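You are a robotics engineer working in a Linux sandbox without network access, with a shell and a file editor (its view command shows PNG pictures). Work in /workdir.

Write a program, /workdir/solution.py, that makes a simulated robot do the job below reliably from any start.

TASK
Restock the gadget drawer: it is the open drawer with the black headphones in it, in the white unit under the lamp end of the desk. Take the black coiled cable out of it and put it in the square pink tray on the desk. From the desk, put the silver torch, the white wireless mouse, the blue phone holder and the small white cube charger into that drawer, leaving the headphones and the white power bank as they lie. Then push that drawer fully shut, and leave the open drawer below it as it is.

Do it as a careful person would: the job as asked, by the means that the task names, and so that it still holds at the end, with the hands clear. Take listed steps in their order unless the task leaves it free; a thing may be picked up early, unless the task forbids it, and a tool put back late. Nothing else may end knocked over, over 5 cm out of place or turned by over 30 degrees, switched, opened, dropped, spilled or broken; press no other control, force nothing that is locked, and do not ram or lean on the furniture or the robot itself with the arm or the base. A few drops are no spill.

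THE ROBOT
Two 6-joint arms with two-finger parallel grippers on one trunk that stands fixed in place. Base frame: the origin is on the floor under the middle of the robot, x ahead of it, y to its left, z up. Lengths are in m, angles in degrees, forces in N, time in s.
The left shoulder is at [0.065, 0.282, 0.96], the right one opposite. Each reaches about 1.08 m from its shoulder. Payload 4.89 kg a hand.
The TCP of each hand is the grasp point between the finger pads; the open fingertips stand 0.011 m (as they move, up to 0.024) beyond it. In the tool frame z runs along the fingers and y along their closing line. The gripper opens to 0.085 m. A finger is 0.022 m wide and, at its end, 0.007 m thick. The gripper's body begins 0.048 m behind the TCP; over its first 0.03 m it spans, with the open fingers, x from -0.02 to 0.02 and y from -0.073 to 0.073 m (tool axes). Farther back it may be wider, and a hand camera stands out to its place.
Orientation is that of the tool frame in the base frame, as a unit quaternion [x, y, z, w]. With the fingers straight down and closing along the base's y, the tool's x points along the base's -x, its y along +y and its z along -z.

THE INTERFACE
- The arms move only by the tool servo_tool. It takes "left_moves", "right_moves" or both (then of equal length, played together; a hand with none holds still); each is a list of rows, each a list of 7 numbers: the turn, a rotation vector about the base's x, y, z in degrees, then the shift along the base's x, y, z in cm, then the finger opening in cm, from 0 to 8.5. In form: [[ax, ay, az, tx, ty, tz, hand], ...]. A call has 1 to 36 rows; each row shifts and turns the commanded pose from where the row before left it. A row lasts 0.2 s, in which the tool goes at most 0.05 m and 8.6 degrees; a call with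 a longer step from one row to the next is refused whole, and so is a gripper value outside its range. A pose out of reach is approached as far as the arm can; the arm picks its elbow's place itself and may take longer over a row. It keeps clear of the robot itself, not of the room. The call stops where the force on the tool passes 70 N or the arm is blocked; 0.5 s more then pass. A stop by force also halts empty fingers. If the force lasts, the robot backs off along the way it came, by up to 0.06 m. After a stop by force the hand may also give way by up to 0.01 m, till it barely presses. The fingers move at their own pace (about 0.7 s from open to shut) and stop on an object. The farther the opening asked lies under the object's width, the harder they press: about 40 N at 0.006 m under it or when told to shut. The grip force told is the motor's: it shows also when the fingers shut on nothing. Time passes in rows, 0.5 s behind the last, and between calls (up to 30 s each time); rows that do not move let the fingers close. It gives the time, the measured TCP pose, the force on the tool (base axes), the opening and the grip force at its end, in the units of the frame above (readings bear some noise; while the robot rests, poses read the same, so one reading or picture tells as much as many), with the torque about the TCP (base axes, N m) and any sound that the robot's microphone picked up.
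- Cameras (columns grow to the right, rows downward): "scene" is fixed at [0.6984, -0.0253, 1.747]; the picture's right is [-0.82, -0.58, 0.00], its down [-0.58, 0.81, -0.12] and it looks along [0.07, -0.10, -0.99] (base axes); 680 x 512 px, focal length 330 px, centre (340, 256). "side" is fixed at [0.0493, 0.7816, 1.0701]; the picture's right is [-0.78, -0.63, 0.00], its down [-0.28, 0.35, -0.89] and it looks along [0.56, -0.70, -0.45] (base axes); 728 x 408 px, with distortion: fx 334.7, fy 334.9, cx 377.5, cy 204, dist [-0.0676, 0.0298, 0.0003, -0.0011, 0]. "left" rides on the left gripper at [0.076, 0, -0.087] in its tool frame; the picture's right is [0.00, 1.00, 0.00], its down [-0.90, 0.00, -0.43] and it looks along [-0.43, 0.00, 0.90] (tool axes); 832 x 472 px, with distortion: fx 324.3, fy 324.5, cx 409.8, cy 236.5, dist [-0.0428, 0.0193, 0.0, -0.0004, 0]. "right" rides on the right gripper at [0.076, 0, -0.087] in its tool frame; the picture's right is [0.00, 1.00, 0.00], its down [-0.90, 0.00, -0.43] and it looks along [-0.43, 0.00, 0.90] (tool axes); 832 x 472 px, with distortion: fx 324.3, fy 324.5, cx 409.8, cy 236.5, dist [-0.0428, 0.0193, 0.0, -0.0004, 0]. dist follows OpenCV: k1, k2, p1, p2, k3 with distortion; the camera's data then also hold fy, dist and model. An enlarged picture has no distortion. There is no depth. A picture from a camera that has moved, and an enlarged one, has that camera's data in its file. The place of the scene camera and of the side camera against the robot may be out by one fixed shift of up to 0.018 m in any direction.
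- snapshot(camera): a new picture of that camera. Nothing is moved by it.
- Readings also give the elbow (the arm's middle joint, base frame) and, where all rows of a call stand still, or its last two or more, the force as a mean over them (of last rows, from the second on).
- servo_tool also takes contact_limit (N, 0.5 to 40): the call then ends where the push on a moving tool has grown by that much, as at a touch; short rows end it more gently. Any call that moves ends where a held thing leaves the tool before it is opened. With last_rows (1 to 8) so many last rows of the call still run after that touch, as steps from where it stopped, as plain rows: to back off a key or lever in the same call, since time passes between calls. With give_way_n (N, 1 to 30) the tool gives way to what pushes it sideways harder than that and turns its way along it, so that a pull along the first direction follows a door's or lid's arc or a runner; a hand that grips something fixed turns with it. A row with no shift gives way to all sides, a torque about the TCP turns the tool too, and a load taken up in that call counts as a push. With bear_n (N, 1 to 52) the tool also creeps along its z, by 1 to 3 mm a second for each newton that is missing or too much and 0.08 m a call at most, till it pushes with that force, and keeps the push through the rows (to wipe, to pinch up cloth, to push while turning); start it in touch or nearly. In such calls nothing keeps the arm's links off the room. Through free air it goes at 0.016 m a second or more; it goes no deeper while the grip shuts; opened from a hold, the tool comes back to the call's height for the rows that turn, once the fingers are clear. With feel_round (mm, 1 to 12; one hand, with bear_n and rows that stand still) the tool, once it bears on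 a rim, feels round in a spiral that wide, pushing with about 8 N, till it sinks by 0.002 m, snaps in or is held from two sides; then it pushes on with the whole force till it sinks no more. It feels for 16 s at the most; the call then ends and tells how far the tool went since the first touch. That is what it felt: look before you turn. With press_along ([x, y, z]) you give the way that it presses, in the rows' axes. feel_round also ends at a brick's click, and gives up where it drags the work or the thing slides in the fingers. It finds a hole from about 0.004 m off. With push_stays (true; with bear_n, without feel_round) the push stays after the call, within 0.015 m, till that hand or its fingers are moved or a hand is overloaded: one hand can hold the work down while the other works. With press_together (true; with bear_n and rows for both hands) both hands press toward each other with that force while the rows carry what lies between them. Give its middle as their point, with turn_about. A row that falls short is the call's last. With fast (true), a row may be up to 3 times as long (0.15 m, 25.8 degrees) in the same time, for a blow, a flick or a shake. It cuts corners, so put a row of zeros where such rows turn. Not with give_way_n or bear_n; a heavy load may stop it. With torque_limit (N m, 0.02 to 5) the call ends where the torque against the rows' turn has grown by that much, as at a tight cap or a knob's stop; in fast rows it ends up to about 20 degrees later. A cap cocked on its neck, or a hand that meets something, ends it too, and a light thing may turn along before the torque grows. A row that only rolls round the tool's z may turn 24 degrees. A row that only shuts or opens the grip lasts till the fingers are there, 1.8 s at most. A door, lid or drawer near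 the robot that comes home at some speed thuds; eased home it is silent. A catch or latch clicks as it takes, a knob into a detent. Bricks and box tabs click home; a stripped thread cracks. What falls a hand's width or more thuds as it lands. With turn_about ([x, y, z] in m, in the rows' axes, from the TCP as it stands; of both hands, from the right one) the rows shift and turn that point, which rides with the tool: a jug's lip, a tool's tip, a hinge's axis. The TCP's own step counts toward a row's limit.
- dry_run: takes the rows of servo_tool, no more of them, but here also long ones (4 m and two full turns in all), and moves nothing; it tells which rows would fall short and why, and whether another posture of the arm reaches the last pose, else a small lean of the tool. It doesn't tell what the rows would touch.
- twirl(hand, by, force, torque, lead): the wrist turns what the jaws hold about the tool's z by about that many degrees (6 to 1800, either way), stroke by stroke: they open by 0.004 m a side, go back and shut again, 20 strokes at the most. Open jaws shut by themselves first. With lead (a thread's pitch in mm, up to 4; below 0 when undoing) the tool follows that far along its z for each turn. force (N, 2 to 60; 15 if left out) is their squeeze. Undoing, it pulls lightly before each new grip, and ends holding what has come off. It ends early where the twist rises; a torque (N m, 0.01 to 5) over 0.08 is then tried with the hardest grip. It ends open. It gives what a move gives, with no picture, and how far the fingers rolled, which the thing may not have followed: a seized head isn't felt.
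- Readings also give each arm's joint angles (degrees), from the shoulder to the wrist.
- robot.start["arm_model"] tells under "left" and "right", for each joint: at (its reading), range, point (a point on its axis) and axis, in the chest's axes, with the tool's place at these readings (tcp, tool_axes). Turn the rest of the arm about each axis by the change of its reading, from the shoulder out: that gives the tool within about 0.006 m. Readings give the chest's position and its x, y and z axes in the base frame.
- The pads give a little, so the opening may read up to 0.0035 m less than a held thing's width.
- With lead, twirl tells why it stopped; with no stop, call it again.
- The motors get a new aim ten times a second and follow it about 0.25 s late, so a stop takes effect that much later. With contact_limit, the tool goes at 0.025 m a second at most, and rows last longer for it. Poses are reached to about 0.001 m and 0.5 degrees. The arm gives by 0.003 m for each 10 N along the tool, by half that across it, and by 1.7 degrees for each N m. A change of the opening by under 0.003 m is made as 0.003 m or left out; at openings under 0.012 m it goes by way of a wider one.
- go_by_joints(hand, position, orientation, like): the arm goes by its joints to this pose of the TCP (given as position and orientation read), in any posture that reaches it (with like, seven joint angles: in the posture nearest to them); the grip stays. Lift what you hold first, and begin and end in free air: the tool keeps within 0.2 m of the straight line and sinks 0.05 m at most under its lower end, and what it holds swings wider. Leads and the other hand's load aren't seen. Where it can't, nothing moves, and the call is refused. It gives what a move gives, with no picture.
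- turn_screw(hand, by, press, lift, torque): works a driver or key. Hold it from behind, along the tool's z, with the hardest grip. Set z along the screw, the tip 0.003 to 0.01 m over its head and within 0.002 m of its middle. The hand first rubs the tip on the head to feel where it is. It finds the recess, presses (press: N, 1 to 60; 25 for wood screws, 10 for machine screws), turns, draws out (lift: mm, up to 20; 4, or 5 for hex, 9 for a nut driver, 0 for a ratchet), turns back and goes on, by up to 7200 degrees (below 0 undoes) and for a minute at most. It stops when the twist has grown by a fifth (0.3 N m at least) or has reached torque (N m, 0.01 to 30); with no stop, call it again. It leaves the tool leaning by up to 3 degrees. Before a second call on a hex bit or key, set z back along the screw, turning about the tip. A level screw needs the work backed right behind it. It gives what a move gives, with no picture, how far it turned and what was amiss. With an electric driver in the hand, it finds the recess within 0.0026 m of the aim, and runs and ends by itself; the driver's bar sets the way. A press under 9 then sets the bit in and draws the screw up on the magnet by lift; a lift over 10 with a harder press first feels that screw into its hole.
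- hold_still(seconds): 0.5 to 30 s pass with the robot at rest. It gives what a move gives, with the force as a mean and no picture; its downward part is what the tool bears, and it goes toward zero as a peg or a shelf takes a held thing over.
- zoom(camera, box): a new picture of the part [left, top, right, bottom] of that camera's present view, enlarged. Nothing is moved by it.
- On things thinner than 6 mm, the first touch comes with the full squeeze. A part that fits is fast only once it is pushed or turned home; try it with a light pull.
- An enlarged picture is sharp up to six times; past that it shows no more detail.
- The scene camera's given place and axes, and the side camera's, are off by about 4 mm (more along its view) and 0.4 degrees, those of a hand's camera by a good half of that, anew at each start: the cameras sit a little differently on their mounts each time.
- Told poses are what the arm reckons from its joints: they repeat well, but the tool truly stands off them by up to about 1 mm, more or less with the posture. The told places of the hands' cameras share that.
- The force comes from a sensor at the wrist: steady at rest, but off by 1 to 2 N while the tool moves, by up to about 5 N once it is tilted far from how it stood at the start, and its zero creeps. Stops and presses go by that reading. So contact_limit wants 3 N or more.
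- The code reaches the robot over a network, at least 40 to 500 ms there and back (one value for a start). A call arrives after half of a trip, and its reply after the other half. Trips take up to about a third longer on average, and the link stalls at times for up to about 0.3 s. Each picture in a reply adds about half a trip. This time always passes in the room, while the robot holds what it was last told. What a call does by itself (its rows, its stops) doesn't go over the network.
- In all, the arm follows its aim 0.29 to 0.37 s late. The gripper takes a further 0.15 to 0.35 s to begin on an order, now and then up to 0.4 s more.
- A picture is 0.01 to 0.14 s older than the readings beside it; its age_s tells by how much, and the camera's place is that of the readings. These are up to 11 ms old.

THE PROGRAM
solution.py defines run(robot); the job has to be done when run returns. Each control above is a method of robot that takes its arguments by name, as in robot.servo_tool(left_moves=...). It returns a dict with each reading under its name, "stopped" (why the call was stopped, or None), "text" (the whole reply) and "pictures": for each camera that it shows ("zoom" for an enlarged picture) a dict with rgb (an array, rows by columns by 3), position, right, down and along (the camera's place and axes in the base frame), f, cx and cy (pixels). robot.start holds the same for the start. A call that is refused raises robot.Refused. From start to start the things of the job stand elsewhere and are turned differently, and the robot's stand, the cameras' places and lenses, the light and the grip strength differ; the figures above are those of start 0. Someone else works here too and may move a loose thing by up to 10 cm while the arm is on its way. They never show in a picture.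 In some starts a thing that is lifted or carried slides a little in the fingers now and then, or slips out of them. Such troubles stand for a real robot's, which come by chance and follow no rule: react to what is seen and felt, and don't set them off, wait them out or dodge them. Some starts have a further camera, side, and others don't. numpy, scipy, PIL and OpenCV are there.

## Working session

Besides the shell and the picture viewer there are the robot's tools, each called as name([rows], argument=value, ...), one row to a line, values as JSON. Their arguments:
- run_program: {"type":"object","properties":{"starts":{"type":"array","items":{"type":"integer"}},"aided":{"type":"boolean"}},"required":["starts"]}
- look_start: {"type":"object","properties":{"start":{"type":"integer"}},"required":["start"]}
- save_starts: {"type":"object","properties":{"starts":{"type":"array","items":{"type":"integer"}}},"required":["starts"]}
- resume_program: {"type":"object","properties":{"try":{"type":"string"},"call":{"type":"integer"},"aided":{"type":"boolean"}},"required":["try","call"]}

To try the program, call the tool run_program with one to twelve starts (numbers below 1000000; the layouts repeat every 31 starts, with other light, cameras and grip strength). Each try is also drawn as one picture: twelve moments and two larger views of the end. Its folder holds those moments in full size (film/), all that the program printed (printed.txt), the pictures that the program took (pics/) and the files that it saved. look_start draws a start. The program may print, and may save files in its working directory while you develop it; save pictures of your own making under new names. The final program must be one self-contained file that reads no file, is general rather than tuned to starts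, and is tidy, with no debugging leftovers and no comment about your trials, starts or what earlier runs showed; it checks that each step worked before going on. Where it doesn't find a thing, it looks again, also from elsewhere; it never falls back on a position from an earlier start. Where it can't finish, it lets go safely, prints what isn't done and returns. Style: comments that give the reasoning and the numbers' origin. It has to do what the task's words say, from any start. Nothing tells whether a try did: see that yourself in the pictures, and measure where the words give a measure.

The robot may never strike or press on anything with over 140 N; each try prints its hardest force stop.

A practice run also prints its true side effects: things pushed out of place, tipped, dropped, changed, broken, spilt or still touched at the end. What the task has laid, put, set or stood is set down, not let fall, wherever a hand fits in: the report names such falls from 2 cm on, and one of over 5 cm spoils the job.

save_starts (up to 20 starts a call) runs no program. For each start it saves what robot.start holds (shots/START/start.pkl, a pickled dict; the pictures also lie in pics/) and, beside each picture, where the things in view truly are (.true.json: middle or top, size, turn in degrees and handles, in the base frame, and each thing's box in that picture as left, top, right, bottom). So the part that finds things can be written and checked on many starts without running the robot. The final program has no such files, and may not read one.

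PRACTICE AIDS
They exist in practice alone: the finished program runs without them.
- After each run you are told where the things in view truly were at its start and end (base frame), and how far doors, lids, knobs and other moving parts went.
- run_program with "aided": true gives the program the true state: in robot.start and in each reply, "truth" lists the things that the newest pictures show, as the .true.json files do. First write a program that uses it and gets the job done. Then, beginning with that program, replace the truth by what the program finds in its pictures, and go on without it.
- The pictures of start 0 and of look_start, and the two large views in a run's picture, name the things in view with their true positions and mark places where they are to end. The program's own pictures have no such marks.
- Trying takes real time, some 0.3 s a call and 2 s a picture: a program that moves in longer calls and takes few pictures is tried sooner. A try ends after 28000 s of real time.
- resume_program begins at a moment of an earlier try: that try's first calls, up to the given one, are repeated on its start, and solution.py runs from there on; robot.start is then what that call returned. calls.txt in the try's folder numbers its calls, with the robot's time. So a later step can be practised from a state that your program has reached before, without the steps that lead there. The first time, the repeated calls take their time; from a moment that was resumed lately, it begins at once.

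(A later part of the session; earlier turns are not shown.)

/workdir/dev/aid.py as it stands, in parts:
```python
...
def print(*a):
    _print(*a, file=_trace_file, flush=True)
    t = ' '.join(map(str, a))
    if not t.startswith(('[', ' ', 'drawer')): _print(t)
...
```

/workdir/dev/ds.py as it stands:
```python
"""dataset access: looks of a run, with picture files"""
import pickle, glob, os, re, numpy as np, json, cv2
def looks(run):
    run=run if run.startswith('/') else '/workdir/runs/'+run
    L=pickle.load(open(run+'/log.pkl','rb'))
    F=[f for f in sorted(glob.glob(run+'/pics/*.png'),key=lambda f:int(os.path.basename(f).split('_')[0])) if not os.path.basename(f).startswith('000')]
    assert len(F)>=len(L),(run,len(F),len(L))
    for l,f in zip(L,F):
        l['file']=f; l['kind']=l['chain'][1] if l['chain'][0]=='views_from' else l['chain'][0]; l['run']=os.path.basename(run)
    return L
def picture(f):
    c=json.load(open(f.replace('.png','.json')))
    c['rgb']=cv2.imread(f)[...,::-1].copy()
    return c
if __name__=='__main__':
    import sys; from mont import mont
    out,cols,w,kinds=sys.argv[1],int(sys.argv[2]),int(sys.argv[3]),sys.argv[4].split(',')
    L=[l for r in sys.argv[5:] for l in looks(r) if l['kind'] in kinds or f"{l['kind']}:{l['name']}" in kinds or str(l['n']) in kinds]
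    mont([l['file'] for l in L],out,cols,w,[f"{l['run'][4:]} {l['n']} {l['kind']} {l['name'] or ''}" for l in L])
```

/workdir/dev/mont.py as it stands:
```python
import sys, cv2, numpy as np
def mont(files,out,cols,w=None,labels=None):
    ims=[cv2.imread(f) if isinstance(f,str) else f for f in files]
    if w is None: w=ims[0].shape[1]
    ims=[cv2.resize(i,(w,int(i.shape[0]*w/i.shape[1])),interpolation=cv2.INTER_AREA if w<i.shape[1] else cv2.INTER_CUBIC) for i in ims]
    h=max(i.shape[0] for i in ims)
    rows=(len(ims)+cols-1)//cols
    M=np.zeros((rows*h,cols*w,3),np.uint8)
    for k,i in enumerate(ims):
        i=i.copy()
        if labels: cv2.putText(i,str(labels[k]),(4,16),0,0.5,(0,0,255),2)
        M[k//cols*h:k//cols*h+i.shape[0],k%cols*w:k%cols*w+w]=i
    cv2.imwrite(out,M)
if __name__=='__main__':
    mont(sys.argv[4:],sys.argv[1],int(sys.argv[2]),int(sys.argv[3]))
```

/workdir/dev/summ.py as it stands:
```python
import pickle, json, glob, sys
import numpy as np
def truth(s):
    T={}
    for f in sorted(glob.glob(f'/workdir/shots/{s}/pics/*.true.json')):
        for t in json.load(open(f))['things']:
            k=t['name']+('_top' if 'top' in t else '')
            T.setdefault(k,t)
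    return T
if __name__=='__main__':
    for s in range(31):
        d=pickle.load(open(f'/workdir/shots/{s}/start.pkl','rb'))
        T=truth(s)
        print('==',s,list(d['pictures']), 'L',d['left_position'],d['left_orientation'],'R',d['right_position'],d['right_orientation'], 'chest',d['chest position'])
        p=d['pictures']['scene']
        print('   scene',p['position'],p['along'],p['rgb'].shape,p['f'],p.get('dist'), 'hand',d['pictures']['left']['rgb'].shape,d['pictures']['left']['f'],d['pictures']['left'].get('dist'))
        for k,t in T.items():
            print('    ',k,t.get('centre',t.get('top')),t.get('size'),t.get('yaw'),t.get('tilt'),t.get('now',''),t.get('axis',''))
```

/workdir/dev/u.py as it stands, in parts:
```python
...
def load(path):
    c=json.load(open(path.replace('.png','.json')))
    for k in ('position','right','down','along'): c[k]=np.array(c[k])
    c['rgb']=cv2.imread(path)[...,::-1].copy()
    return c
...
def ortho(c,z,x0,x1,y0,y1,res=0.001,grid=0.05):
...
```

run_program(starts=[2,4,5,6,7,8,9,10,11,12], aided=true)

```text
start 2: the program ran to its end; ended at 262 s after 153 calls; force stops 0; side effects: none; picture: runs/011_start2/film.png
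truly, at the start (base frame, m): coiled cable middle [0.419, 0.314, 0.294], turned -140.0 degrees; pink tray top [0.775, -0.07, 0.737], turned -90.0 degrees; torch middle [0.718, -0.43, 0.756], turned -156.0 degrees; inside of the left unit middle drawer top [0.525, 0.25, 0.287], turned -90.0 degrees; white wireless mouse middle [0.715, -0.2, 0.751], turned -90.0 degrees; blue phone holder middle [0.695, 0.041, 0.745], turned -95.0 degrees; small white charger middle [0.898, -0.019, 0.747], turned 24.0 degrees; left unit middle drawer middle [0.508, 0.25, 0.331], slid to 0.41 (shut 0.0, open 0.42); wireless mouse scroll wheel middle [0.715, -0.227, 0.756], turned to 0.0 degrees (shut 0.0, open 360.0); sticky notes middle [0.74, 0.33, 0.739], turned -82.0 degrees; lid middle [0.89, 0.36, 0.944], turned -90.0 degrees; marker pen middle [0.77, 0.19, 0.743], turned -20.0 degrees; pink tray middle [0.775, -0.07, 0.749], turned -90.0 degrees; water bottle middle [0.89, 0.36, 0.84], turned -90.0 degrees; mug middle [0.95, 0.25, 0.781], turned 50.0 degrees
truly, at the end (base frame, m): coiled cable middle [0.783, -0.07, 0.745], turned 144.0 degrees; pink tray top [0.775, -0.07, 0.737], turned -90.0 degrees; torch middle [0.37, 0.317, 0.309], turned 0.0 degrees; inside of the left unit middle drawer top [0.525, 0.25, 0.287], turned -90.0 degrees; white wireless mouse middle [0.485, 0.251, 0.304], turned 0.0 degrees; blue phone holder middle [0.364, 0.257, 0.298], turned 90.0 degrees; small white charger middle [0.472, 0.178, 0.3], turned 1.0 degrees; left unit middle drawer middle [0.508, 0.25, 0.331], slid to 0.4099 (shut 0.0, open 0.42); power bank middle [0.37, 0.17, 0.295], turned -87.0 degrees; wireless mouse scroll wheel middle [0.512, 0.251, 0.309], turned to -0.0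 degrees (shut 0.0, open 360.0); headphones middle [0.6, 0.25, 0.324], turned -90.0 degrees; left unit second drawer middle [0.517, 0.25, 0.179], slid to 0.4013 (shut 0.0, open 0.42); silver jack adapter middle [0.452, 0.265, 0.157], turned 9.0 degrees; watch band box lid middle [0.561, 0.18, 0.2], turned to -0.0 degrees (shut 0.0, open 170.0); black usb lead middle [0.355, 0.311, 0.156]; earbud case box middle [0.344, 0.193, 0.155], turned -37.0 degrees
truly, parts that move: left unit middle drawer slides from 0 (shut) to 420 (open) mm: 410 at the start, 409.9 to 410 on the way, 409.9 at the end; wireless mouse scroll wheel turns from 0 (shut) to 360 (open) degrees: 0 at the start, 0 to 0 on the way, -0 at the end; tester key slides from 0 (shut) to 2 (open) mm: -0 at the start, -0 to -0 on the way, -0 at the end; battery charger switch slides from 0 (shut) to 12 (open) mm: 0 at the start, 0 to 0 on the way, 0 at the end; watch band box lid turns from 0 (shut) to 170 (open) degrees: -0 at the start, -0 to -0 on the way, -0 at the end; left unit second drawer slides from 0 (shut) to 420 (open) mm: 401.3 at the start, 401.3 to 401.3 on the way, 401.3 at the end; left unit top drawer slides from 0 (shut) to 420 (open) mm: 0 at the start, 0 to 0 on the way, 0 at the end
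Giving up: the hand cannot get in front of the drawer
Not done: the drawer is not shut

start 4: the program ran to its end; ended at 324 s after 182 calls; force stops 0; side effects: none; picture: runs/011_start4/film.png
truly, at the start (base frame, m): coiled cable middle [0.521, 0.337, 0.294], turned -91.0 degrees; pink tray top [0.875, -0.07, 0.737], turned -90.0 degrees; torch middle [0.899, -0.464, 0.756], turned 129.0 degrees; inside of the left unit middle drawer top [0.625, 0.25, 0.287], turned -90.0 degrees; white wireless mouse middle [0.793, -0.297, 0.751], turned 75.0 degrees; blue phone holder middle [0.811, 0.105, 0.745], turned -123.0 degrees; small white charger middle [0.947, 0.064, 0.747], turned -171.0 degrees; left unit middle drawer middle [0.608, 0.25, 0.331], slid to 0.41 (shut 0.0, open 0.42); wireless mouse scroll wheel middle [0.8, -0.271, 0.756], turned to 0.0 degrees (shut 0.0, open 360.0); sticky notes middle [0.84, 0.33, 0.739], turned -82.0 degrees; lid middle [0.99, 0.36, 0.944], turned -90.0 degrees; marker pen middle [0.87, 0.19, 0.743], turned -20.0 degrees; pink tray middle [0.875, -0.07, 0.749], turned -90.0 degrees; water bottle middle [0.99, 0.36, 0.84], turned -90.0 degrees; mug middle [1.05, 0.25, 0.781], turned 50.0 degrees
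truly, at the end (base frame, m): coiled cable middle [0.883, -0.071, 0.745], turned 145.0 degrees; pink tray top [0.875, -0.07, 0.737], turned -90.0 degrees; torch middle [0.881, 0.314, 0.309], turned 0.0 degrees; white wireless mouse middle [0.999, 0.25, 0.304], turned 0.0 degrees; blue phone holder middle [0.884, 0.256, 0.298], turned 91.0 degrees; small white charger middle [0.993, 0.178, 0.3], turned 180.0 degrees; left unit middle drawer middle [1.018, 0.25, 0.331], slid to -0.0 (shut 0.0, open 0.42)
truly, parts that move: left unit middle drawer slides from 0 (shut) to 420 (open) mm: 410 at the start, -0 to 410 on the way, -0 at the end; wireless mouse scroll wheel turns from 0 (shut) to 360 (open) degrees: 0 at the start, 0 to 0 on the way, 0 at the end; tester key slides from 0 (shut) to 2 (open) mm: -0 at the start, -0 to -0 on the way, -0 at the end; battery charger switch slides from 0 (shut) to 12 (open) mm: 0 at the start, 0 to 0 on the way, 0 at the end; left unit second drawer slides from 0 (shut) to 420 (open) mm: 401.3 at the start, 401.3 to 401.3 on the way, 401.3 at the end; waste bin bail turns from 0 (shut) to 120 (open) degrees: -0 at the start, -0 to -0 on the way, -0 at the end; left unit top drawer slides from 0 (shut) to 420 (open) mm: 0 at the start, 0 to 0 on the way, 0 at the end; left unit fourth drawer slides from 0 (shut) to 420 (open) mm: 0 at the start, 0 to 0 on the way, 0 at the end
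The drawer is restocked and shut.

start 5: the program ran to its end; ended at 295 s after 163 calls; force stops 0; side effects: none; picture: runs/011_start5/film.png
truly, at the start (base frame, m): coiled cable middle [0.418, 0.279, 0.294], turned 5.0 degrees; pink tray top [0.825, -0.12, 0.737], turned -90.0 degrees; torch middle [0.824, -0.438, 0.756], turned -38.0 degrees; inside of the left unit middle drawer top [0.575, 0.2, 0.287], turned -90.0 degrees; white wireless mouse middle [0.765, -0.25, 0.751], turned -90.0 degrees; blue phone holder middle [0.742, -0.004, 0.745], turned -151.0 degrees; small white charger middle [0.868, 0.003, 0.747], turned 166.0 degrees; left unit middle drawer middle [0.558, 0.2, 0.331], slid to 0.41 (shut 0.0, open 0.42); wireless mouse scroll wheel middle [0.765, -0.277, 0.756], turned to 0.0 degrees (shut 0.0, open 360.0); sticky notes middle [0.79, 0.28, 0.739], turned -82.0 degrees; marker pen middle [0.82, 0.14, 0.743], turned -20.0 degrees; pink tray middle [0.825, -0.12, 0.749], turned -90.0 degrees; lid middle [0.94, 0.31, 0.944], turned -90.0 degrees; water bottle middle [0.94, 0.31, 0.84], turned -90.0 degrees
truly, at the end (base frame, m): coiled cable middle [0.831, -0.128, 0.745], turned -168.0 degrees; pink tray top [0.825, -0.12, 0.737], turned -90.0 degrees; torch middle [0.84, 0.266, 0.309], turned -1.0 degrees; white wireless mouse middle [0.961, 0.2, 0.304], turned -2.0 degrees; blue phone holder middle [0.835, 0.2, 0.298], turned -180.0 degrees; small white charger middle [0.947, 0.128, 0.3], turned 0.0 degrees; left unit middle drawer middle [0.968, 0.2, 0.331], slid to 0.0 (shut 0.0, open 0.42)
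truly, parts that move: left unit middle drawer slides from 0 (shut) to 420 (open) mm: 410 at the start, -0 to 410 on the way, 0 at the end; wireless mouse scroll wheel turns from 0 (shut) to 360 (open) degrees: 0 at the start, 0 to 0 on the way, -0 at the end; tester key slides from 0 (shut) to 2 (open) mm: -0 at the start, -0 to -0 on the way, -0 at the end; battery charger switch slides from 0 (shut) to 12 (open) mm: 0 at the start, 0 to 0 on the way, 0 at the end; watch band box lid turns from 0 (shut) to 170 (open) degrees: -0 at the start, -0 to -0 on the way, -0 at the end; left unit second drawer slides from 0 (shut) to 420 (open) mm: 401.3 at the start, 401.3 to 401.3 on the way, 401.3 at the end; left unit top drawer slides from 0 (shut) to 420 (open) mm: 0 at the start, 0 to 0 on the way, 0 at the end; left unit fourth drawer slides from 0 (shut) to 420 (open) mm: 0 at the start, 0 to 0 on the way, 0 at the end
The drawer is restocked and shut.

start 6: the program ran to its end; ended at 291 s after 160 calls; force stops 0; side effects: none; picture: runs/011_start6/film.png
truly, at the start (base frame, m): coiled cable middle [0.467, 0.357, 0.294], turned 42.0 degrees; pink tray top [0.825, -0.02, 0.737], turned -90.0 degrees; torch middle [0.934, -0.193, 0.756], turned -96.0 degrees; inside of the left unit middle drawer top [0.575, 0.3, 0.287], turned -90.0 degrees; white wireless mouse middle [0.765, -0.15, 0.751], turned -90.0 degrees; blue phone holder middle [0.78, 0.141, 0.745], turned 4.0 degrees; small white charger middle [0.956, 0.095, 0.747], turned -2.0 degrees; left unit middle drawer middle [0.558, 0.3, 0.331], slid to 0.41 (shut 0.0, open 0.42); wireless mouse scroll wheel middle [0.765, -0.177, 0.756], turned to 0.0 degrees (shut 0.0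, open 360.0); sticky notes middle [0.79, 0.38, 0.739], turned -82.0 degrees; lid middle [0.94, 0.41, 0.944], turned -90.0 degrees; pink tray middle [0.825, -0.02, 0.749], turned -90.0 degrees; water bottle middle [0.94, 0.41, 0.84], turned -90.0 degrees; marker pen middle [0.82, 0.24, 0.743], turned -20.0 degrees
truly, at the end (base frame, m): coiled cable middle [0.823, -0.02, 0.745], turned 36.0 degrees; pink tray top [0.825, -0.02, 0.737], turned -90.0 degrees; torch middle [0.833, 0.364, 0.309], turned 180.0 degrees; white wireless mouse middle [0.946, 0.3, 0.304], turned 0.0 degrees; blue phone holder middle [0.827, 0.306, 0.298], turned 90.0 degrees; small white charger middle [0.935, 0.228, 0.3], turned 0.0 degrees; left unit middle drawer middle [0.968, 0.3, 0.331], slid to 0.0 (shut 0.0, open 0.42)
truly, parts that move: left unit middle drawer slides from 0 (shut) to 420 (open) mm: 410 at the start, -0 to 410 on the way, 0 at the end; wireless mouse scroll wheel turns from 0 (shut) to 360 (open) degrees: 0 at the start, 0 to 0 on the way, 0 at the end; tester key slides from 0 (shut) to 2 (open) mm: -0 at the start, -0 to -0 on the way, -0 at the end; battery charger switch slides from 0 (shut) to 12 (open) mm: 0 at the start, 0 to 0 on the way, 0 at the end; watch band box lid turns from 0 (shut) to 170 (open) degrees: -0 at the start, -0 to -0 on the way, -0 at the end; left unit second drawer slides from 0 (shut) to 420 (open) mm: 401.3 at the start, 401.3 to 401.3 on the way, 401.3 at the end; laptop lid turns from 0 (shut) to 125 (open) degrees: 108.1 at the start, 108.1 to 108.1 on the way, 108.1 at the end; left unit top drawer slides from 0 (shut) to 420 (open) mm: 0 at the start, 0 to 0 on the way, 0 at the end
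The drawer is restocked and shut.

start 7: the program ran to its end; ended at 311 s after 161 calls; force stops 0; side effects: none; picture: runs/011_start7/film.png
truly, at the start (base frame, m): coiled cable middle [0.462, 0.308, 0.294], turned -99.0 degrees; pink tray top [0.875, -0.07, 0.737], turned -90.0 degrees; torch middle [0.878, -0.368, 0.756], turned 140.0 degrees; inside of the left unit middle drawer top [0.625, 0.25, 0.287], turned -90.0 degrees; white wireless mouse middle [0.815, -0.2, 0.751], turned -90.0 degrees; blue phone holder middle [0.863, 0.093, 0.745], turned 109.0 degrees; small white charger middle [0.757, -0.024, 0.747], turned -23.0 degrees; left unit middle drawer middle [0.608, 0.25, 0.331], slid to 0.41 (shut 0.0, open 0.42); wireless mouse scroll wheel middle [0.815, -0.227, 0.756], turned to 0.0 degrees (shut 0.0, open 360.0); pink tray middle [0.875, -0.07, 0.749], turned -90.0 degrees
truly, at the end (base frame, m): coiled cable middle [0.883, -0.07, 0.745], turned 144.0 degrees; pink tray top [0.875, -0.07, 0.737], turned -90.0 degrees; torch middle [0.876, 0.315, 0.309], turned 0.0 degrees; white wireless mouse middle [0.992, 0.25, 0.304], turned -4.0 degrees; blue phone holder middle [0.878, 0.256, 0.298], turned 90.0 degrees; small white charger middle [0.986, 0.177, 0.3], turned 0.0 degrees; left unit middle drawer middle [1.018, 0.25, 0.331], slid to -0.0 (shut 0.0, open 0.42)
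truly, parts that move: left unit middle drawer slides from 0 (shut) to 420 (open) mm: 410 at the start, -0 to 410 on the way, -0 at the end; wireless mouse scroll wheel turns from 0 (shut) to 360 (open) degrees: 0 at the start, 0 to 0 on the way, -0 at the end; tester key slides from 0 (shut) to 2 (open) mm: -0 at the start, -0 to -0 on the way, -0 at the end; battery charger switch slides from 0 (shut) to 12 (open) mm: 0 at the start, 0 to 0 on the way, 0 at the end; left unit second drawer slides from 0 (shut) to 420 (open) mm: 401.3 at the start, 401.3 to 401.3 on the way, 401.3 at the end; lavalier microphone box lid turns from 0 (shut) to 170 (open) degrees: -0 at the start, -0 to -0 on the way, -0 at the end; waste bin bail turns from 0 (shut) to 120 (open) degrees: -0 at the start, -0 to -0 on the way, -0 at the end; left unit top drawer slides from 0 (shut) to 420 (open) mm: 0 at the start, 0 to 0 on the way, 0 at the end
The drawer is restocked and shut.

start 8: the program ran to its end; ended at 366 s after 191 calls; force stops 0; side effects: none; picture: runs/011_start8/film.png
truly, at the start (base frame, m): coiled cable middle [0.435, 0.343, 0.294], turned -29.0 degrees; pink tray top [0.825, -0.07, 0.737], turned -90.0 degrees; torch middle [0.757, -0.493, 0.756], turned 151.0 degrees; inside of the left unit middle drawer top [0.575, 0.25, 0.287], turned -90.0 degrees; white wireless mouse middle [0.881, -0.32, 0.751], turned 144.0 degrees; blue phone holder middle [0.788, 0.054, 0.745], turned 87.0 degrees; small white charger middle [0.858, 0.12, 0.747], turned 89.0 degrees; left unit middle drawer middle [0.558, 0.25, 0.331], slid to 0.41 (shut 0.0, open 0.42); sticky notes middle [0.79, 0.33, 0.739], turned -82.0 degrees; lid middle [0.94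, 0.36, 0.944], turned -90.0 degrees; water bottle middle [0.94, 0.36, 0.84], turned -90.0 degrees; marker pen middle [0.82, 0.19, 0.743], turned -20.0 degrees; pink tray middle [0.825, -0.07, 0.749], turned -90.0 degrees; wireless mouse scroll wheel middle [0.859, -0.304, 0.756], turned to 0.0 degrees (shut 0.0, open 360.0); mug middle [1.0, 0.25, 0.781], turned 50.0 degrees
truly, at the end (base frame, m): coiled cable middle [0.83, -0.08, 0.745], turned -156.0 degrees; pink tray top [0.825, -0.07, 0.737], turned -90.0 degrees; torch middle [0.834, 0.315, 0.309], turned 180.0 degrees; white wireless mouse middle [0.945, 0.249, 0.304], turned -1.0 degrees; blue phone holder middle [0.832, 0.255, 0.298], turned -90.0 degrees; small white charger middle [0.94, 0.177, 0.3], turned 0.0 degrees; left unit middle drawer middle [0.968, 0.25, 0.331], slid to -0.0 (shut 0.0, open 0.42)
truly, parts that move: left unit middle drawer slides from 0 (shut) to 420 (open) mm: 410 at the start, -0 to 410 on the way, -0 at the end; wireless mouse scroll wheel turns from 0 (shut) to 360 (open) degrees: 0 at the start, 0 to 0 on the way, -0 at the end; tester key slides from 0 (shut) to 2 (open) mm: -0 at the start, -0 to -0 on the way, -0 at the end; battery charger switch slides from 0 (shut) to 12 (open) mm: 0 at the start, 0 to 0 on the way, 0 at the end; left unit second drawer slides from 0 (shut) to 420 (open) mm: 401.3 at the start, 401.3 to 401.3 on the way, 401.3 at the end; lavalier microphone box lid turns from 0 (shut) to 170 (open) degrees: -0 at the start, -0 to -0 on the way, -0 at the end; waste bin bail turns from 0 (shut) to 120 (open) degrees: -0 at the start, -0 to -0 on the way, -0 at the end; left unit top drawer slides from 0 (shut) to 420 (open) mm: 0 at the start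, 0 to 0 on the way, 0 at the end
The drawer is restocked and shut.

start 9: the program ran to its end; ended at 398 s after 199 calls; force stops 0; side effects: none; picture: runs/011_start9/film.png
truly, at the start (base frame, m): coiled cable middle [0.491, 0.274, 0.294], turned -108.0 degrees; pink tray top [0.875, -0.12, 0.737], turned -90.0 degrees; torch middle [0.857, -0.478, 0.756], turned -118.0 degrees; inside of the left unit middle drawer top [0.625, 0.2, 0.287], turned -90.0 degrees; white wireless mouse middle [0.899, -0.316, 0.751], turned 34.0 degrees; blue phone holder middle [0.877, 0.06, 0.745], turned -178.0 degrees; small white charger middle [0.995, -0.148, 0.747], turned -105.0 degrees; left unit middle drawer middle [0.608, 0.2, 0.331], slid to 0.41 (shut 0.0, open 0.42); sticky notes middle [0.84, 0.28, 0.739], turned -82.0 degrees; lid middle [0.99, 0.31, 0.944], turned -90.0 degrees; pink tray middle [0.875, -0.12, 0.749], turned -90.0 degrees; wireless mouse scroll wheel middle [0.921, -0.301, 0.756], turned to 0.0 degrees (shut 0.0, open 360.0); marker pen middle [0.87, 0.14, 0.743], turned -20.0 degrees; water bottle middle [0.99, 0.31, 0.84], turned -90.0 degrees
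truly, at the end (base frame, m): coiled cable middle [0.882, -0.116, 0.745], turned 150.0 degrees; pink tray top [0.875, -0.12, 0.737], turned -90.0 degrees; torch middle [0.884, 0.267, 0.309], turned 0.0 degrees; white wireless mouse middle [0.997, 0.2, 0.304], turned 0.0 degrees; blue phone holder middle [0.884, 0.206, 0.298], turned 91.0 degrees; left unit middle drawer middle [1.018, 0.2, 0.331], slid to 0.0 (shut 0.0, open 0.42)
truly, parts that move: left unit middle drawer slides from 0 (shut) to 420 (open) mm: 410 at the start, -0 to 410 on the way, 0 at the end; wireless mouse scroll wheel turns from 0 (shut) to 360 (open) degrees: 0 at the start, 0 to 0 on the way, 0 at the end; tester key slides from 0 (shut) to 2 (open) mm: -0 at the start, -0 to -0 on the way, -0 at the end; battery charger switch slides from 0 (shut) to 12 (open) mm: 0 at the start, 0 to 0 on the way, 0 at the end; left unit second drawer slides from 0 (shut) to 420 (open) mm: 401.3 at the start, 401.3 to 401.3 on the way, 401.3 at the end; lavalier microphone box lid turns from 0 (shut) to 170 (open) degrees: -0 at the start, -0 to -0 on the way, -0 at the end; waste bin bail turns from 0 (shut) to 120 (open) degrees: -0 at the start, -0 to -0 on the way, -0 at the end; left unit top drawer slides from 0 (shut) to 420 (open) mm: 0 at the start, 0 to 0 on the way, 0 at the end
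The drawer is restocked and shut.

start 10: the program ran to its end; ended at 334 s after 160 calls; force stops 0; side effects: none; picture: runs/011_start10/film.png
truly, at the start (base frame, m): coiled cable middle [0.497, 0.336, 0.294], turned -113.0 degrees; pink tray top [0.875, -0.02, 0.737], turned -90.0 degrees; torch middle [0.875, -0.376, 0.756], turned 152.0 degrees; inside of the left unit middle drawer top [0.625, 0.3, 0.287], turned -90.0 degrees; white wireless mouse middle [0.782, -0.257, 0.751], turned 171.0 degrees; blue phone holder middle [0.889, 0.157, 0.745], turned -12.0 degrees; small white charger middle [0.764, -0.017, 0.747], turned -127.0 degrees; left unit middle drawer middle [0.608, 0.3, 0.331], slid to 0.41 (shut 0.0, open 0.42); wireless mouse scroll wheel middle [0.755, -0.253, 0.756], turned to 0.0 degrees (shut 0.0, open 360.0); sticky notes middle [0.84, 0.38, 0.739], turned -82.0 degrees; lid middle [0.99, 0.41, 0.944], turned -90.0 degrees
truly, at the end (base frame, m): coiled cable middle [0.877, -0.02, 0.745], turned 144.0 degrees; pink tray top [0.875, -0.02, 0.737], turned -90.0 degrees; torch middle [0.888, 0.368, 0.309], turned 0.0 degrees; white wireless mouse middle [1.004, 0.303, 0.304], turned -180.0 degrees; blue phone holder middle [0.887, 0.306, 0.298], turned 92.0 degrees; small white charger middle [1.002, 0.231, 0.3], turned 179.0 degrees; left unit middle drawer middle [1.018, 0.3, 0.331], slid to 0.0 (shut 0.0, open 0.42)
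truly, parts that move: left unit middle drawer slides from 0 (shut) to 420 (open) mm: 410 at the start, -0 to 410 on the way, 0 at the end; wireless mouse scroll wheel turns from 0 (shut) to 360 (open) degrees: 0 at the start, 0 to 0 on the way, 0 at the end; tester key slides from 0 (shut) to 2 (open) mm: -0 at the start, -0 to -0 on the way, -0 at the end; battery charger switch slides from 0 (shut) to 12 (open) mm: 0 at the start, 0 to 0 on the way, 0 at the end; left unit second drawer slides from 0 (shut) to 420 (open) mm: 401.3 at the start, 401.3 to 401.3 on the way, 401.3 at the end; lavalier microphone box lid turns from 0 (shut) to 170 (open) degrees: -0 at the start, -0 to -0 on the way, -0 at the end; waste bin bail turns from 0 (shut) to 120 (open) degrees: -0 at the start, -0 to -0 on the way, -0 at the end; left unit top drawer slides from 0 (shut) to 420 (open) mm: 0 at the start, 0 to 0 on the way, 0 at the end
The drawer is restocked and shut.

start 11: the program ran to its end; ended at 335 s after 181 calls; force stops 0; side effects: none; picture: runs/011_start11/film.png
truly, at the start (base frame, m): coiled cable middle [0.423, 0.296, 0.294], turned -134.0 degrees; pink tray top [0.875, -0.07, 0.737], turned -90.0 degrees; torch middle [0.852, -0.404, 0.756], turned -64.0 degrees; inside of the left unit middle drawer top [0.625, 0.25, 0.287], turned -90.0 degrees; white wireless mouse middle [0.907, -0.248, 0.751], turned 160.0 degrees; blue phone holder middle [0.778, 0.097, 0.745], turned -159.0 degrees; small white charger middle [0.859, 0.112, 0.747], turned 48.0 degrees; left unit middle drawer middle [0.608, 0.25, 0.331], slid to 0.41 (shut 0.0, open 0.42); sticky notes middle [0.84, 0.33, 0.739], turned -82.0 degrees; lid middle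 [0.99, 0.36, 0.944], turned -90.0 degrees; wireless mouse scroll wheel middle [0.882, -0.239, 0.756], turned to 0.0 degrees (shut 0.0, open 360.0); pink tray middle [0.875, -0.07, 0.749], turned -90.0 degrees; water bottle middle [0.99, 0.36, 0.84], turned -90.0 degrees; marker pen middle [0.87, 0.19, 0.743], turned -20.0 degrees
truly, at the end (base frame, m): coiled cable middle [0.871, -0.069, 0.745], turned -36.0 degrees; torch middle [0.899, 0.316, 0.309], turned -1.0 degrees; white wireless mouse middle [1.009, 0.25, 0.304], turned 0.0 degrees; blue phone holder middle [0.876, 0.257, 0.298], turned 90.0 degrees; small white charger middle [0.984, 0.178, 0.3], turned 0.0 degrees; left unit middle drawer middle [1.018, 0.25, 0.331], slid to 0.0 (shut 0.0, open 0.42)
truly, parts that move: left unit middle drawer slides from 0 (shut) to 420 (open) mm: 410 at the start, -0 to 410 on the way, 0 at the end; wireless mouse scroll wheel turns from 0 (shut) to 360 (open) degrees: 0 at the start, 0 to 0 on the way, -0 at the end; tester key slides from 0 (shut) to 2 (open) mm: -0 at the start, -0 to -0 on the way, -0 at the end; battery charger switch slides from 0 (shut) to 12 (open) mm: 0 at the start, 0 to 0 on the way, 0 at the end; left unit second drawer slides from 0 (shut) to 420 (open) mm: 401.3 at the start, 401.3 to 401.3 on the way, 401.3 at the end; lavalier microphone box lid turns from 0 (shut) to 170 (open) degrees: -0 at the start, -0 to -0 on the way, -0 at the end; left unit top drawer slides from 0 (shut) to 420 (open) mm: 0 at the start, 0 to 0 on the way, 0 at the end; left unit fourth drawer slides from 0 (shut) to 420 (open) mm: 0 at the start, 0 to 0 on the way, 0 at the end
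The drawer is restocked and shut.

start 12: the program ran to its end; ended at 523 s after 309 calls; force stops 0; side effects: none; picture: runs/011_start12/film.png
truly, at the start (base frame, m): coiled cable middle [0.374, 0.239, 0.294], turned -139.0 degrees; pink tray top [0.825, -0.12, 0.737], turned -90.0 degrees; torch middle [0.756, -0.565, 0.756], turned -129.0 degrees; inside of the left unit middle drawer top [0.575, 0.2, 0.287], turned -90.0 degrees; white wireless mouse middle [0.778, -0.378, 0.751], turned 21.0 degrees; blue phone holder middle [0.79, 0.049, 0.745], turned 109.0 degrees; small white charger middle [0.929, 0.056, 0.747], turned 163.0 degrees; left unit middle drawer middle [0.558, 0.2, 0.331], slid to 0.41 (shut 0.0, open 0.42); lid middle [0.94, 0.31, 0.944], turned -90.0 degrees; pink tray middle [0.825, -0.12, 0.749], turned -90.0 degrees; sticky notes middle [0.79, 0.28, 0.739], turned -82.0 degrees; wireless mouse scroll wheel middle [0.803, -0.369, 0.756], turned to 0.0 degrees (shut 0.0, open 360.0); water bottle middle [0.94, 0.31, 0.84], turned -90.0 degrees; marker pen middle [0.82, 0.14, 0.743], turned -20.0 degrees
truly, at the end (base frame, m): coiled cable middle [0.811, -0.12, 0.745], turned -37.0 degrees; pink tray top [0.831, -0.12, 0.737], turned -88.0 degrees; torch middle [0.832, 0.264, 0.309], turned 180.0 degrees; white wireless mouse middle [0.947, 0.203, 0.304], turned 180.0 degrees; blue phone holder middle [0.831, 0.2, 0.298], turned 0.0 degrees; small white charger middle [0.939, 0.128, 0.3], turned -180.0 degrees; left unit middle drawer middle [0.968, 0.2, 0.331], slid to 0.0 (shut 0.0, open 0.42)
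truly, parts that move: left unit middle drawer slides from 0 (shut) to 420 (open) mm: 410 at the start, -0 to 410 on the way, 0 at the end; wireless mouse scroll wheel turns from 0 (shut) to 360 (open) degrees: 0 at the start, -0.2 to 0 on the way, -0.2 at the end; tester key slides from 0 (shut) to 2 (open) mm: -0 at the start, -0 to -0 on the way, -0 at the end; battery charger switch slides from 0 (shut) to 12 (open) mm: 0 at the start, 0 to 0 on the way, 0 at the end; left unit second drawer slides from 0 (shut) to 420 (open) mm: 401.3 at the start, 401.3 to 401.3 on the way, 401.3 at the end; lavalier microphone box lid turns from 0 (shut) to 170 (open) degrees: -0 at the start, -0 to -0 on the way, -0 at the end; waste bin bail turns from 0 (shut) to 120 (open) degrees: -0 at the start, -0 to -0 on the way, -0 at the end; left unit top drawer slides from 0 (shut) to 420 (open) mm: 0 at the start, 0 to 0 on the way, 0 at the end
the white wireless mouse slipped out of the fingers; trying again
the fingers did not close on the white wireless mouse as they should; trying again
the fingers met something on their way to the white wireless mouse; trying again
the fingers met something on their way to the white wireless mouse; trying again
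The drawer is restocked and shut.
```

```bash
cd /workdir; grep -hE "moved|elsewhere|TILT|left the tool|not in truth" runs/011_*/trace.txt | cut -c1-250; echo; grep -h "in hand" runs/011_*/trace.txt | cut -c18-90 | paste - - ; echo; sed -n '/torch True/,/mouse True/p' runs/011_start12/trace.txt | cut -c1-230 | head -40; grep -h dry runs/011_start2/trace.txt | cut -c1-200
```

```text
      seen elsewhere: mouse [  0.578   0.3     0.287 180.   ] -> [   0.58     0.304    0.287 -180.   ] tilt 0
   [121] t=202.3 left at [0.73, -0.0343, 0.8149] F [0.3, -0.4, 0.1] w 0.0481 | stopped in row 7 (left hand): the held thing left the tool; the commanded pose is now the measu []
      seen elsewhere: cable [  0.825  -0.117   0.738 -37.   ] -> [  0.803  -0.121   0.738 -37.   ] tilt 0
      seen elsewhere: tray [ 0.827 -0.119  0.734  0.   ] -> [ 0.823 -0.123  0.734  0.   ] tilt 0
   [245] t=384.9 left at [0.7136, -0.1869, 0.767] F [1.6, -1.0, 0.2] w 0.058 | stopped in row 1 (left hand): the held thing left the tool; the commanded pose is now the measu []
      seen elsewhere: cable [  0.803  -0.121   0.738 -37.   ] -> [  0.811  -0.12    0.738 -37.   ] tilt 0
      seen elsewhere: mouse [  0.528   0.2     0.287 180.   ] -> [  0.53    0.204   0.287 180.   ] tilt 0
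      seen elsewhere: tray [ 0.823 -0.123  0.734  0.   ] -> [ 0.831 -0.12   0.734  2.   ] tilt 0
      seen elsewhere: torch [0.464 0.31  0.287 0.   ] -> [0.465 0.314 0.287 0.   ] tilt 0
      moved after the hover look: torch [  0.741  -0.23    0.734 -81.   ] [  0.776  -0.293   0.734 -78.   ]
      seen elsewhere: torch [  0.741  -0.23    0.734 -81.   ] -> [  0.776  -0.293   0.734 -78.   ] tilt 0

 by [ 0.0001  0.0006 -0.0008 -0.0247] tilt 4	 by [-0.0002  0.0023 -0.0026  2.0646] tilt 12
 by [-0.0002  0.0035  0.0024 -0.2156] tilt 0	 by [-0.0036  0.0019  0.0006 -7.0067] tilt 1
 by [-0.0007  0.001  -0.0033 -0.1472] tilt 1	 by [-0.0034  0.0014  0.0001 -5.2777] tilt 1
 by [ 0.002   0.0025 -0.0028  1.026 ] tilt 11	 by [ 0.0032 -0.0014 -0.0005 -4.8177] tilt 0
 by [ 0.0001  0.0022 -0.0001  0.3057] tilt 7	 by [0.0004 0.002  0.0004 0.7787] tilt 1
 by [ 0.0019  0.0005 -0.001  -2.8334] tilt 8	 by [-0.0019 -0.0029  0.0001 -6.0171] tilt 0
 by [ 0.0012 -0.0004  0.0001 -2.9135] tilt 7	 by [ 0.0022 -0.0002  0.0001  5.255 ] tilt 1
 by [-0.0012  0.0031 -0.0001 -2.136 ] tilt 1	

[90] t=146.8 bring torch True
[100] t=167.4 take mouse right stance [ 0.774 -0.378  0.758] [21. -0.  0.] open 0.085 w 0.061 cost 0.0 gripw 0.06
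[119] t=200.0 take mouse left stance [ 0.747 -0.243  0.76 ] [-41.  14.  -0.] open 0.085 w 0.061 cost 0.6 gripw 0.06
   [121] t=202.3 left at [0.73, -0.0343, 0.8149] F [0.3, -0.4, 0.1] w 0.0481 | stopped in row 7 (left hand): the held thing left the tool; the commanded pose is now the measu []
the white wireless mouse slipped out of the fingers; trying again
the fingers did not close on the white wireless mouse as they should; trying again
      seen elsewhere: cable [  0.825  -0.117   0.738 -37.   ] -> [  0.803  -0.121   0.738 -37.   ] tilt 0
      seen elsewhere: tray [ 0.827 -0.119  0.734  0.   ] -> [ 0.823 -0.123  0.734  0.   ] tilt 0
the fingers met something on their way to the white wireless mouse; trying again
the fingers met something on their way to the white wireless mouse; trying again
   [245] t=384.9 left at [0.7136, -0.1869, 0.767] F [1.6, -1.0, 0.2] w 0.058 | stopped in row 1 (left hand): the held thing left the tool; the commanded pose is now the measu []
[246] t=387.0 take mouse left stance [ 0.714 -0.187  0.767] [ 94.  14. -14.] open 0.085 w 0.061 cost 7.6 gripw 0.0557
      seen elsewhere: cable [  0.803  -0.121   0.738 -37.   ] -> [  0.811  -0.12    0.738 -37.   ] tilt 0
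      in hand off by [ 0.002   0.0025 -0.0028  1.026 ] tilt 11
      seen elsewhere: mouse [  0.528   0.2     0.287 180.   ] -> [  0.53    0.204   0.287 180.   ] tilt 0
[255] t=403.0 bring mouse True
[295] t=479.5 bring torch True
[295] t=479.5 bring mouse True
```

```bash
cd /workdir/dev; python3 - <<'E'
from ds import *
from mont import mont
L=[l for l in looks('011_start12') if l['name']=='mouse' and l['n']>121 and l['kind'] in('approach','look_again','lay')]
for l in L: print(l['n'],l['kind'],l['stance'].round(3),{k:v for k,v in l['truth']['white wireless mouse'].items() if k in('centre','size','yaw','tilt','foot_top_z')})
mont([l['file'] for l in L],'../v/a.png',3,560,[l['n'] for l in L])
E
sed -n '150,162p;184,190p' ../runs/011_start12/calls.txt | cut -c1-250; tail -22 ../runs/011_start9/trace.txt | cut -c1-200
```

```text
150 look_again [  0.678  -0.186   0.881 -80.913  -0.115  13.947] {'centre': [0.711, -0.185, 0.751], 'size': [0.107, 0.063, 0.035], 'yaw': -81.0, 'tilt': 0, 'foot_top_z': [0.734, 0.769]}
152 approach [ 6.9400e-01 -1.8400e-01  8.1800e-01 -8.0933e+01  4.6000e-02  1.3934e+01] {'centre': [0.711, -0.185, 0.751], 'size': [0.107, 0.063, 0.035], 'yaw': -81.0, 'tilt': 0, 'foot_top_z': [0.734, 0.769]}
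181 look_again [  0.717  -0.181   0.876 -85.788  -0.33   -0.15 ] {'centre': [0.718, -0.186, 0.751], 'size': [0.107, 0.063, 0.035], 'yaw': -86.0, 'tilt': 0, 'foot_top_z': [0.734, 0.769]}
183 approach [ 7.180e-01 -1.820e-01  8.120e-01 -8.619e+01  1.620e-01 -5.000e-03] {'centre': [0.718, -0.186, 0.751], 'size': [0.107, 0.063, 0.035], 'yaw': -86.0, 'tilt': 0, 'foot_top_z': [0.734, 0.769]}
211 look_again [ 0.717 -0.182  0.877 94.213 -0.234  0.252] {'centre': [0.718, -0.186, 0.751], 'size': [0.107, 0.063, 0.035], 'yaw': -86.0, 'tilt': 0, 'foot_top_z': [0.734, 0.769]}
213 approach [ 0.718 -0.182  0.812 94.135  0.234 -0.252] {'centre': [0.718, -0.186, 0.751], 'size': [0.107, 0.063, 0.035], 'yaw': -86.0, 'tilt': 0, 'foot_top_z': [0.734, 0.769]}
241 look_again [  0.686  -0.217   0.88   94.319  14.207 -14.13 ] {'centre': [0.718, -0.186, 0.751], 'size': [0.107, 0.063, 0.035], 'yaw': -86.0, 'tilt': 0, 'foot_top_z': [0.734, 0.769]}
243 approach [  0.702  -0.201   0.819  93.762  13.706 -14.125] {'centre': [0.718, -0.186, 0.751], 'size': [0.107, 0.063, 0.035], 'yaw': -86.0, 'tilt': 0, 'foot_top_z': [0.734, 0.769]}
249 lay [ 0.527  0.204  0.375  0.088 14.009  0.22 ] {'centre': [0.53, 0.202, 0.357], 'size': [0.107, 0.063, 0.035], 'yaw': -179.0, 'tilt': 11, 'foot_top_z': [0.334, 0.38]}
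150 240.9 s snapshot
151 242.8 s servo_tool
152 242.9 s snapshot
153 246.8 s servo_tool
154 248.4 s servo_tool
155 251.4 s servo_tool
156 253.2 s servo_tool
157 253.4 s dry_run
158 258.0 s servo_tool
159 258.1 s snapshot
160 258.4 s dry_run
161 260.9 s servo_tool
162 261.1 s snapshot
184 294.9 s servo_tool
185 295.8 s servo_tool
186 297.6 s servo_tool
187 297.8 s dry_run
188 302.0 s servo_tool
189 302.1 s snapshot
190 302.4 s dry_run
      in hand off by [-0.0012  0.0031 -0.0001 -2.136 ] tilt 1
[48] t=75.3 bring cable True
[58] t=97.5 take torch right stance [ 0.857 -0.478  0.761] [-118.    0.    0.] open 0.054 w 0.03 cost 0.0 gripw 0.0296
[77] t=136.8 take torch left stance [0.79  0.04  0.761] [79.  0. -0.] open 0.054 w 0.03 cost 0.0 gripw 0.0296
[86] t=154.6 bring torch True
[96] t=177.7 take mouse right stance [ 0.896 -0.318  0.757] [34.  0.  0.] open 0.085 w 0.061 cost 0.0 gripw 0.0603
[115] t=213.4 take mouse left stance [0.79  0.016 0.757] [80.  0. -0.] open 0.085 w 0.061 cost 0.0 gripw 0.0603
[124] t=230.7 bring mouse True
[132] t=247.3 take holder left stance [0.875 0.06  0.76 ] [2. 7. 0.] open 0.070 w 0.046 cost 0.1 gripw 0.0459
[141] t=265.0 bring holder True
[151] t=288.4 take charger right stance [ 0.989 -0.147  0.761] [-15.  21.   0.] open 0.069 w 0.045 cost 3.3 gripw 0.0448
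[170] t=323.3 take charger left stance [0.775 0.033 0.761] [-60.  -0.  -0.] open 0.052 w 0.028 cost 0.0 gripw 0.0281
[179] t=340.0 bring charger True
[185] t=352.6 bring cable True
[185] t=352.6 bring torch True
[185] t=352.6 bring mouse True
[185] t=352.6 bring holder True
[185] t=352.6 bring charger True
   [195] t=387.1 left at [0.7253, 0.2002, 0.3602] F [-3.6, -2.2, -0.4] w 0.0 | stopped in row 33 (left hand): the force on the tool changed by as much as was asked; the comma ['heard: thud']
drawer now [('left unit middle drawer', 0.0), ('watch band box lid', -0.0), ('left unit second drawer', 0.4013)]
[197] t=390.7 shut_drawer 
The drawer is restocked and shut.
```

View /workdir/v/a.png

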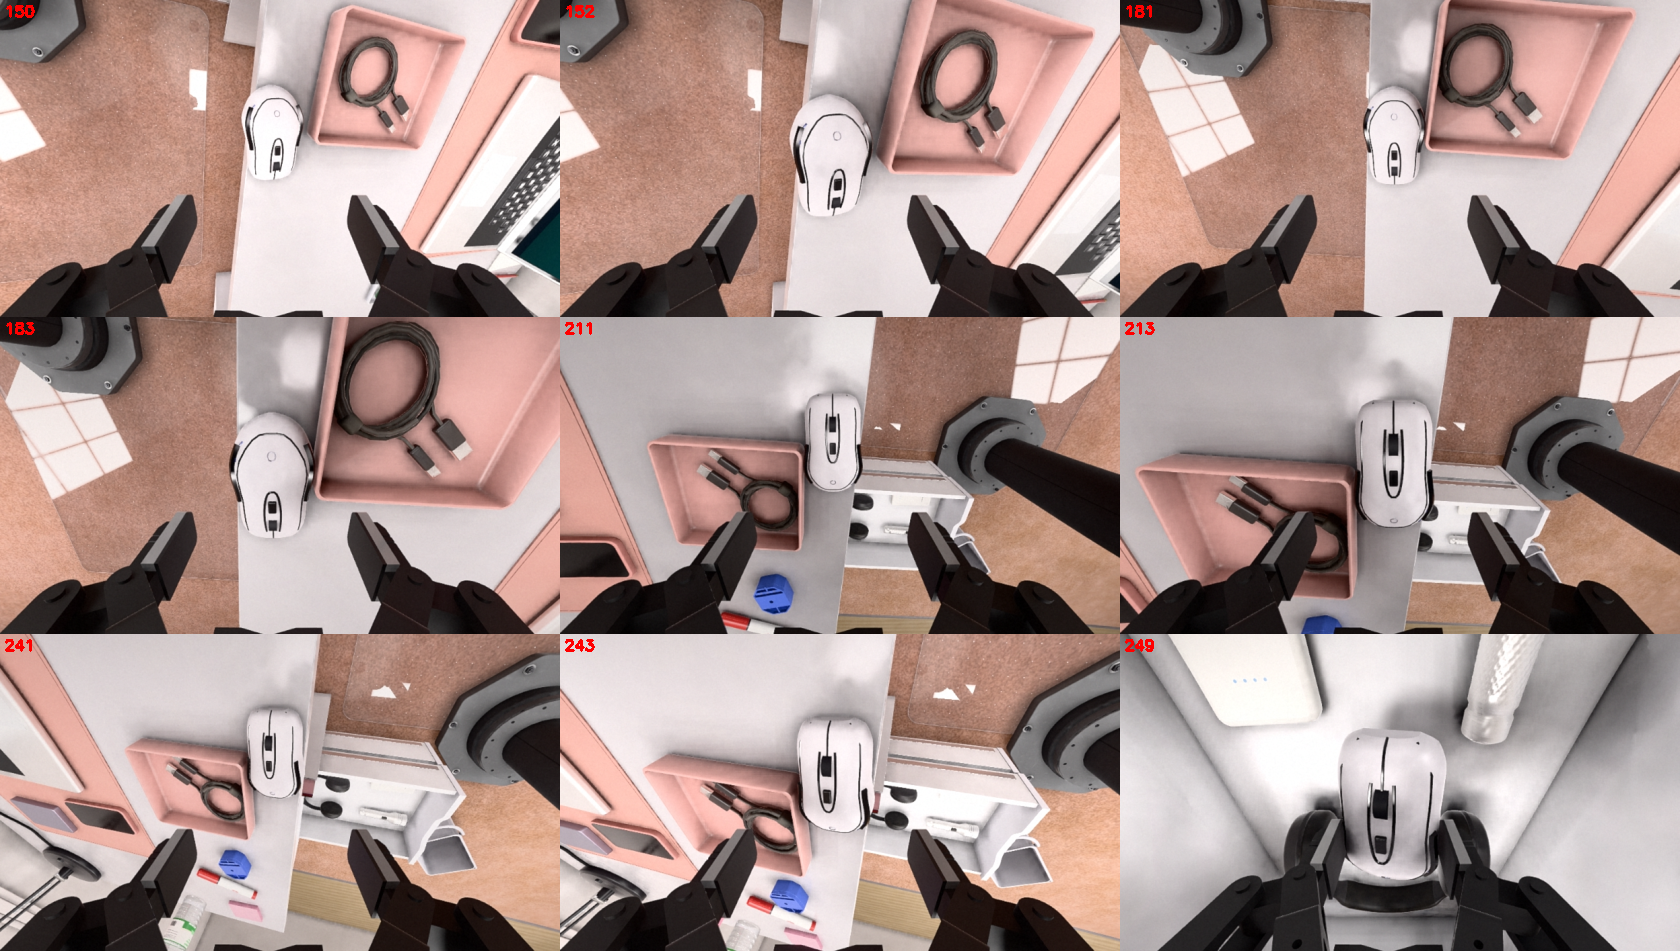

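```bash
cd /workdir/dev; python3 - <<'E'
from ds import *
from u import *
L=looks('011_start4'); 
a=[l for l in L if l['kind']=='survey_drawer'][0]; c=load(a['file'])
ims=[ortho(c,z,.31,.40,.06,.44,0.0004,0.01) for z in (0.412,0.43)]
b=[l for l in L if l['kind']=='find_furniture'][0]; c=load(b['file'])
ims+=[ortho(c,z,.31,.40,.06,.44,0.0004,0.01) for z in (0.412,0.43)]
print(c['position'],load(a['file'])['position'])
mont(ims,'../v/a.png',2)
E
```

```text
[0.5624 0.25   1.128 ] [0.5436 0.2494 0.8277]
```

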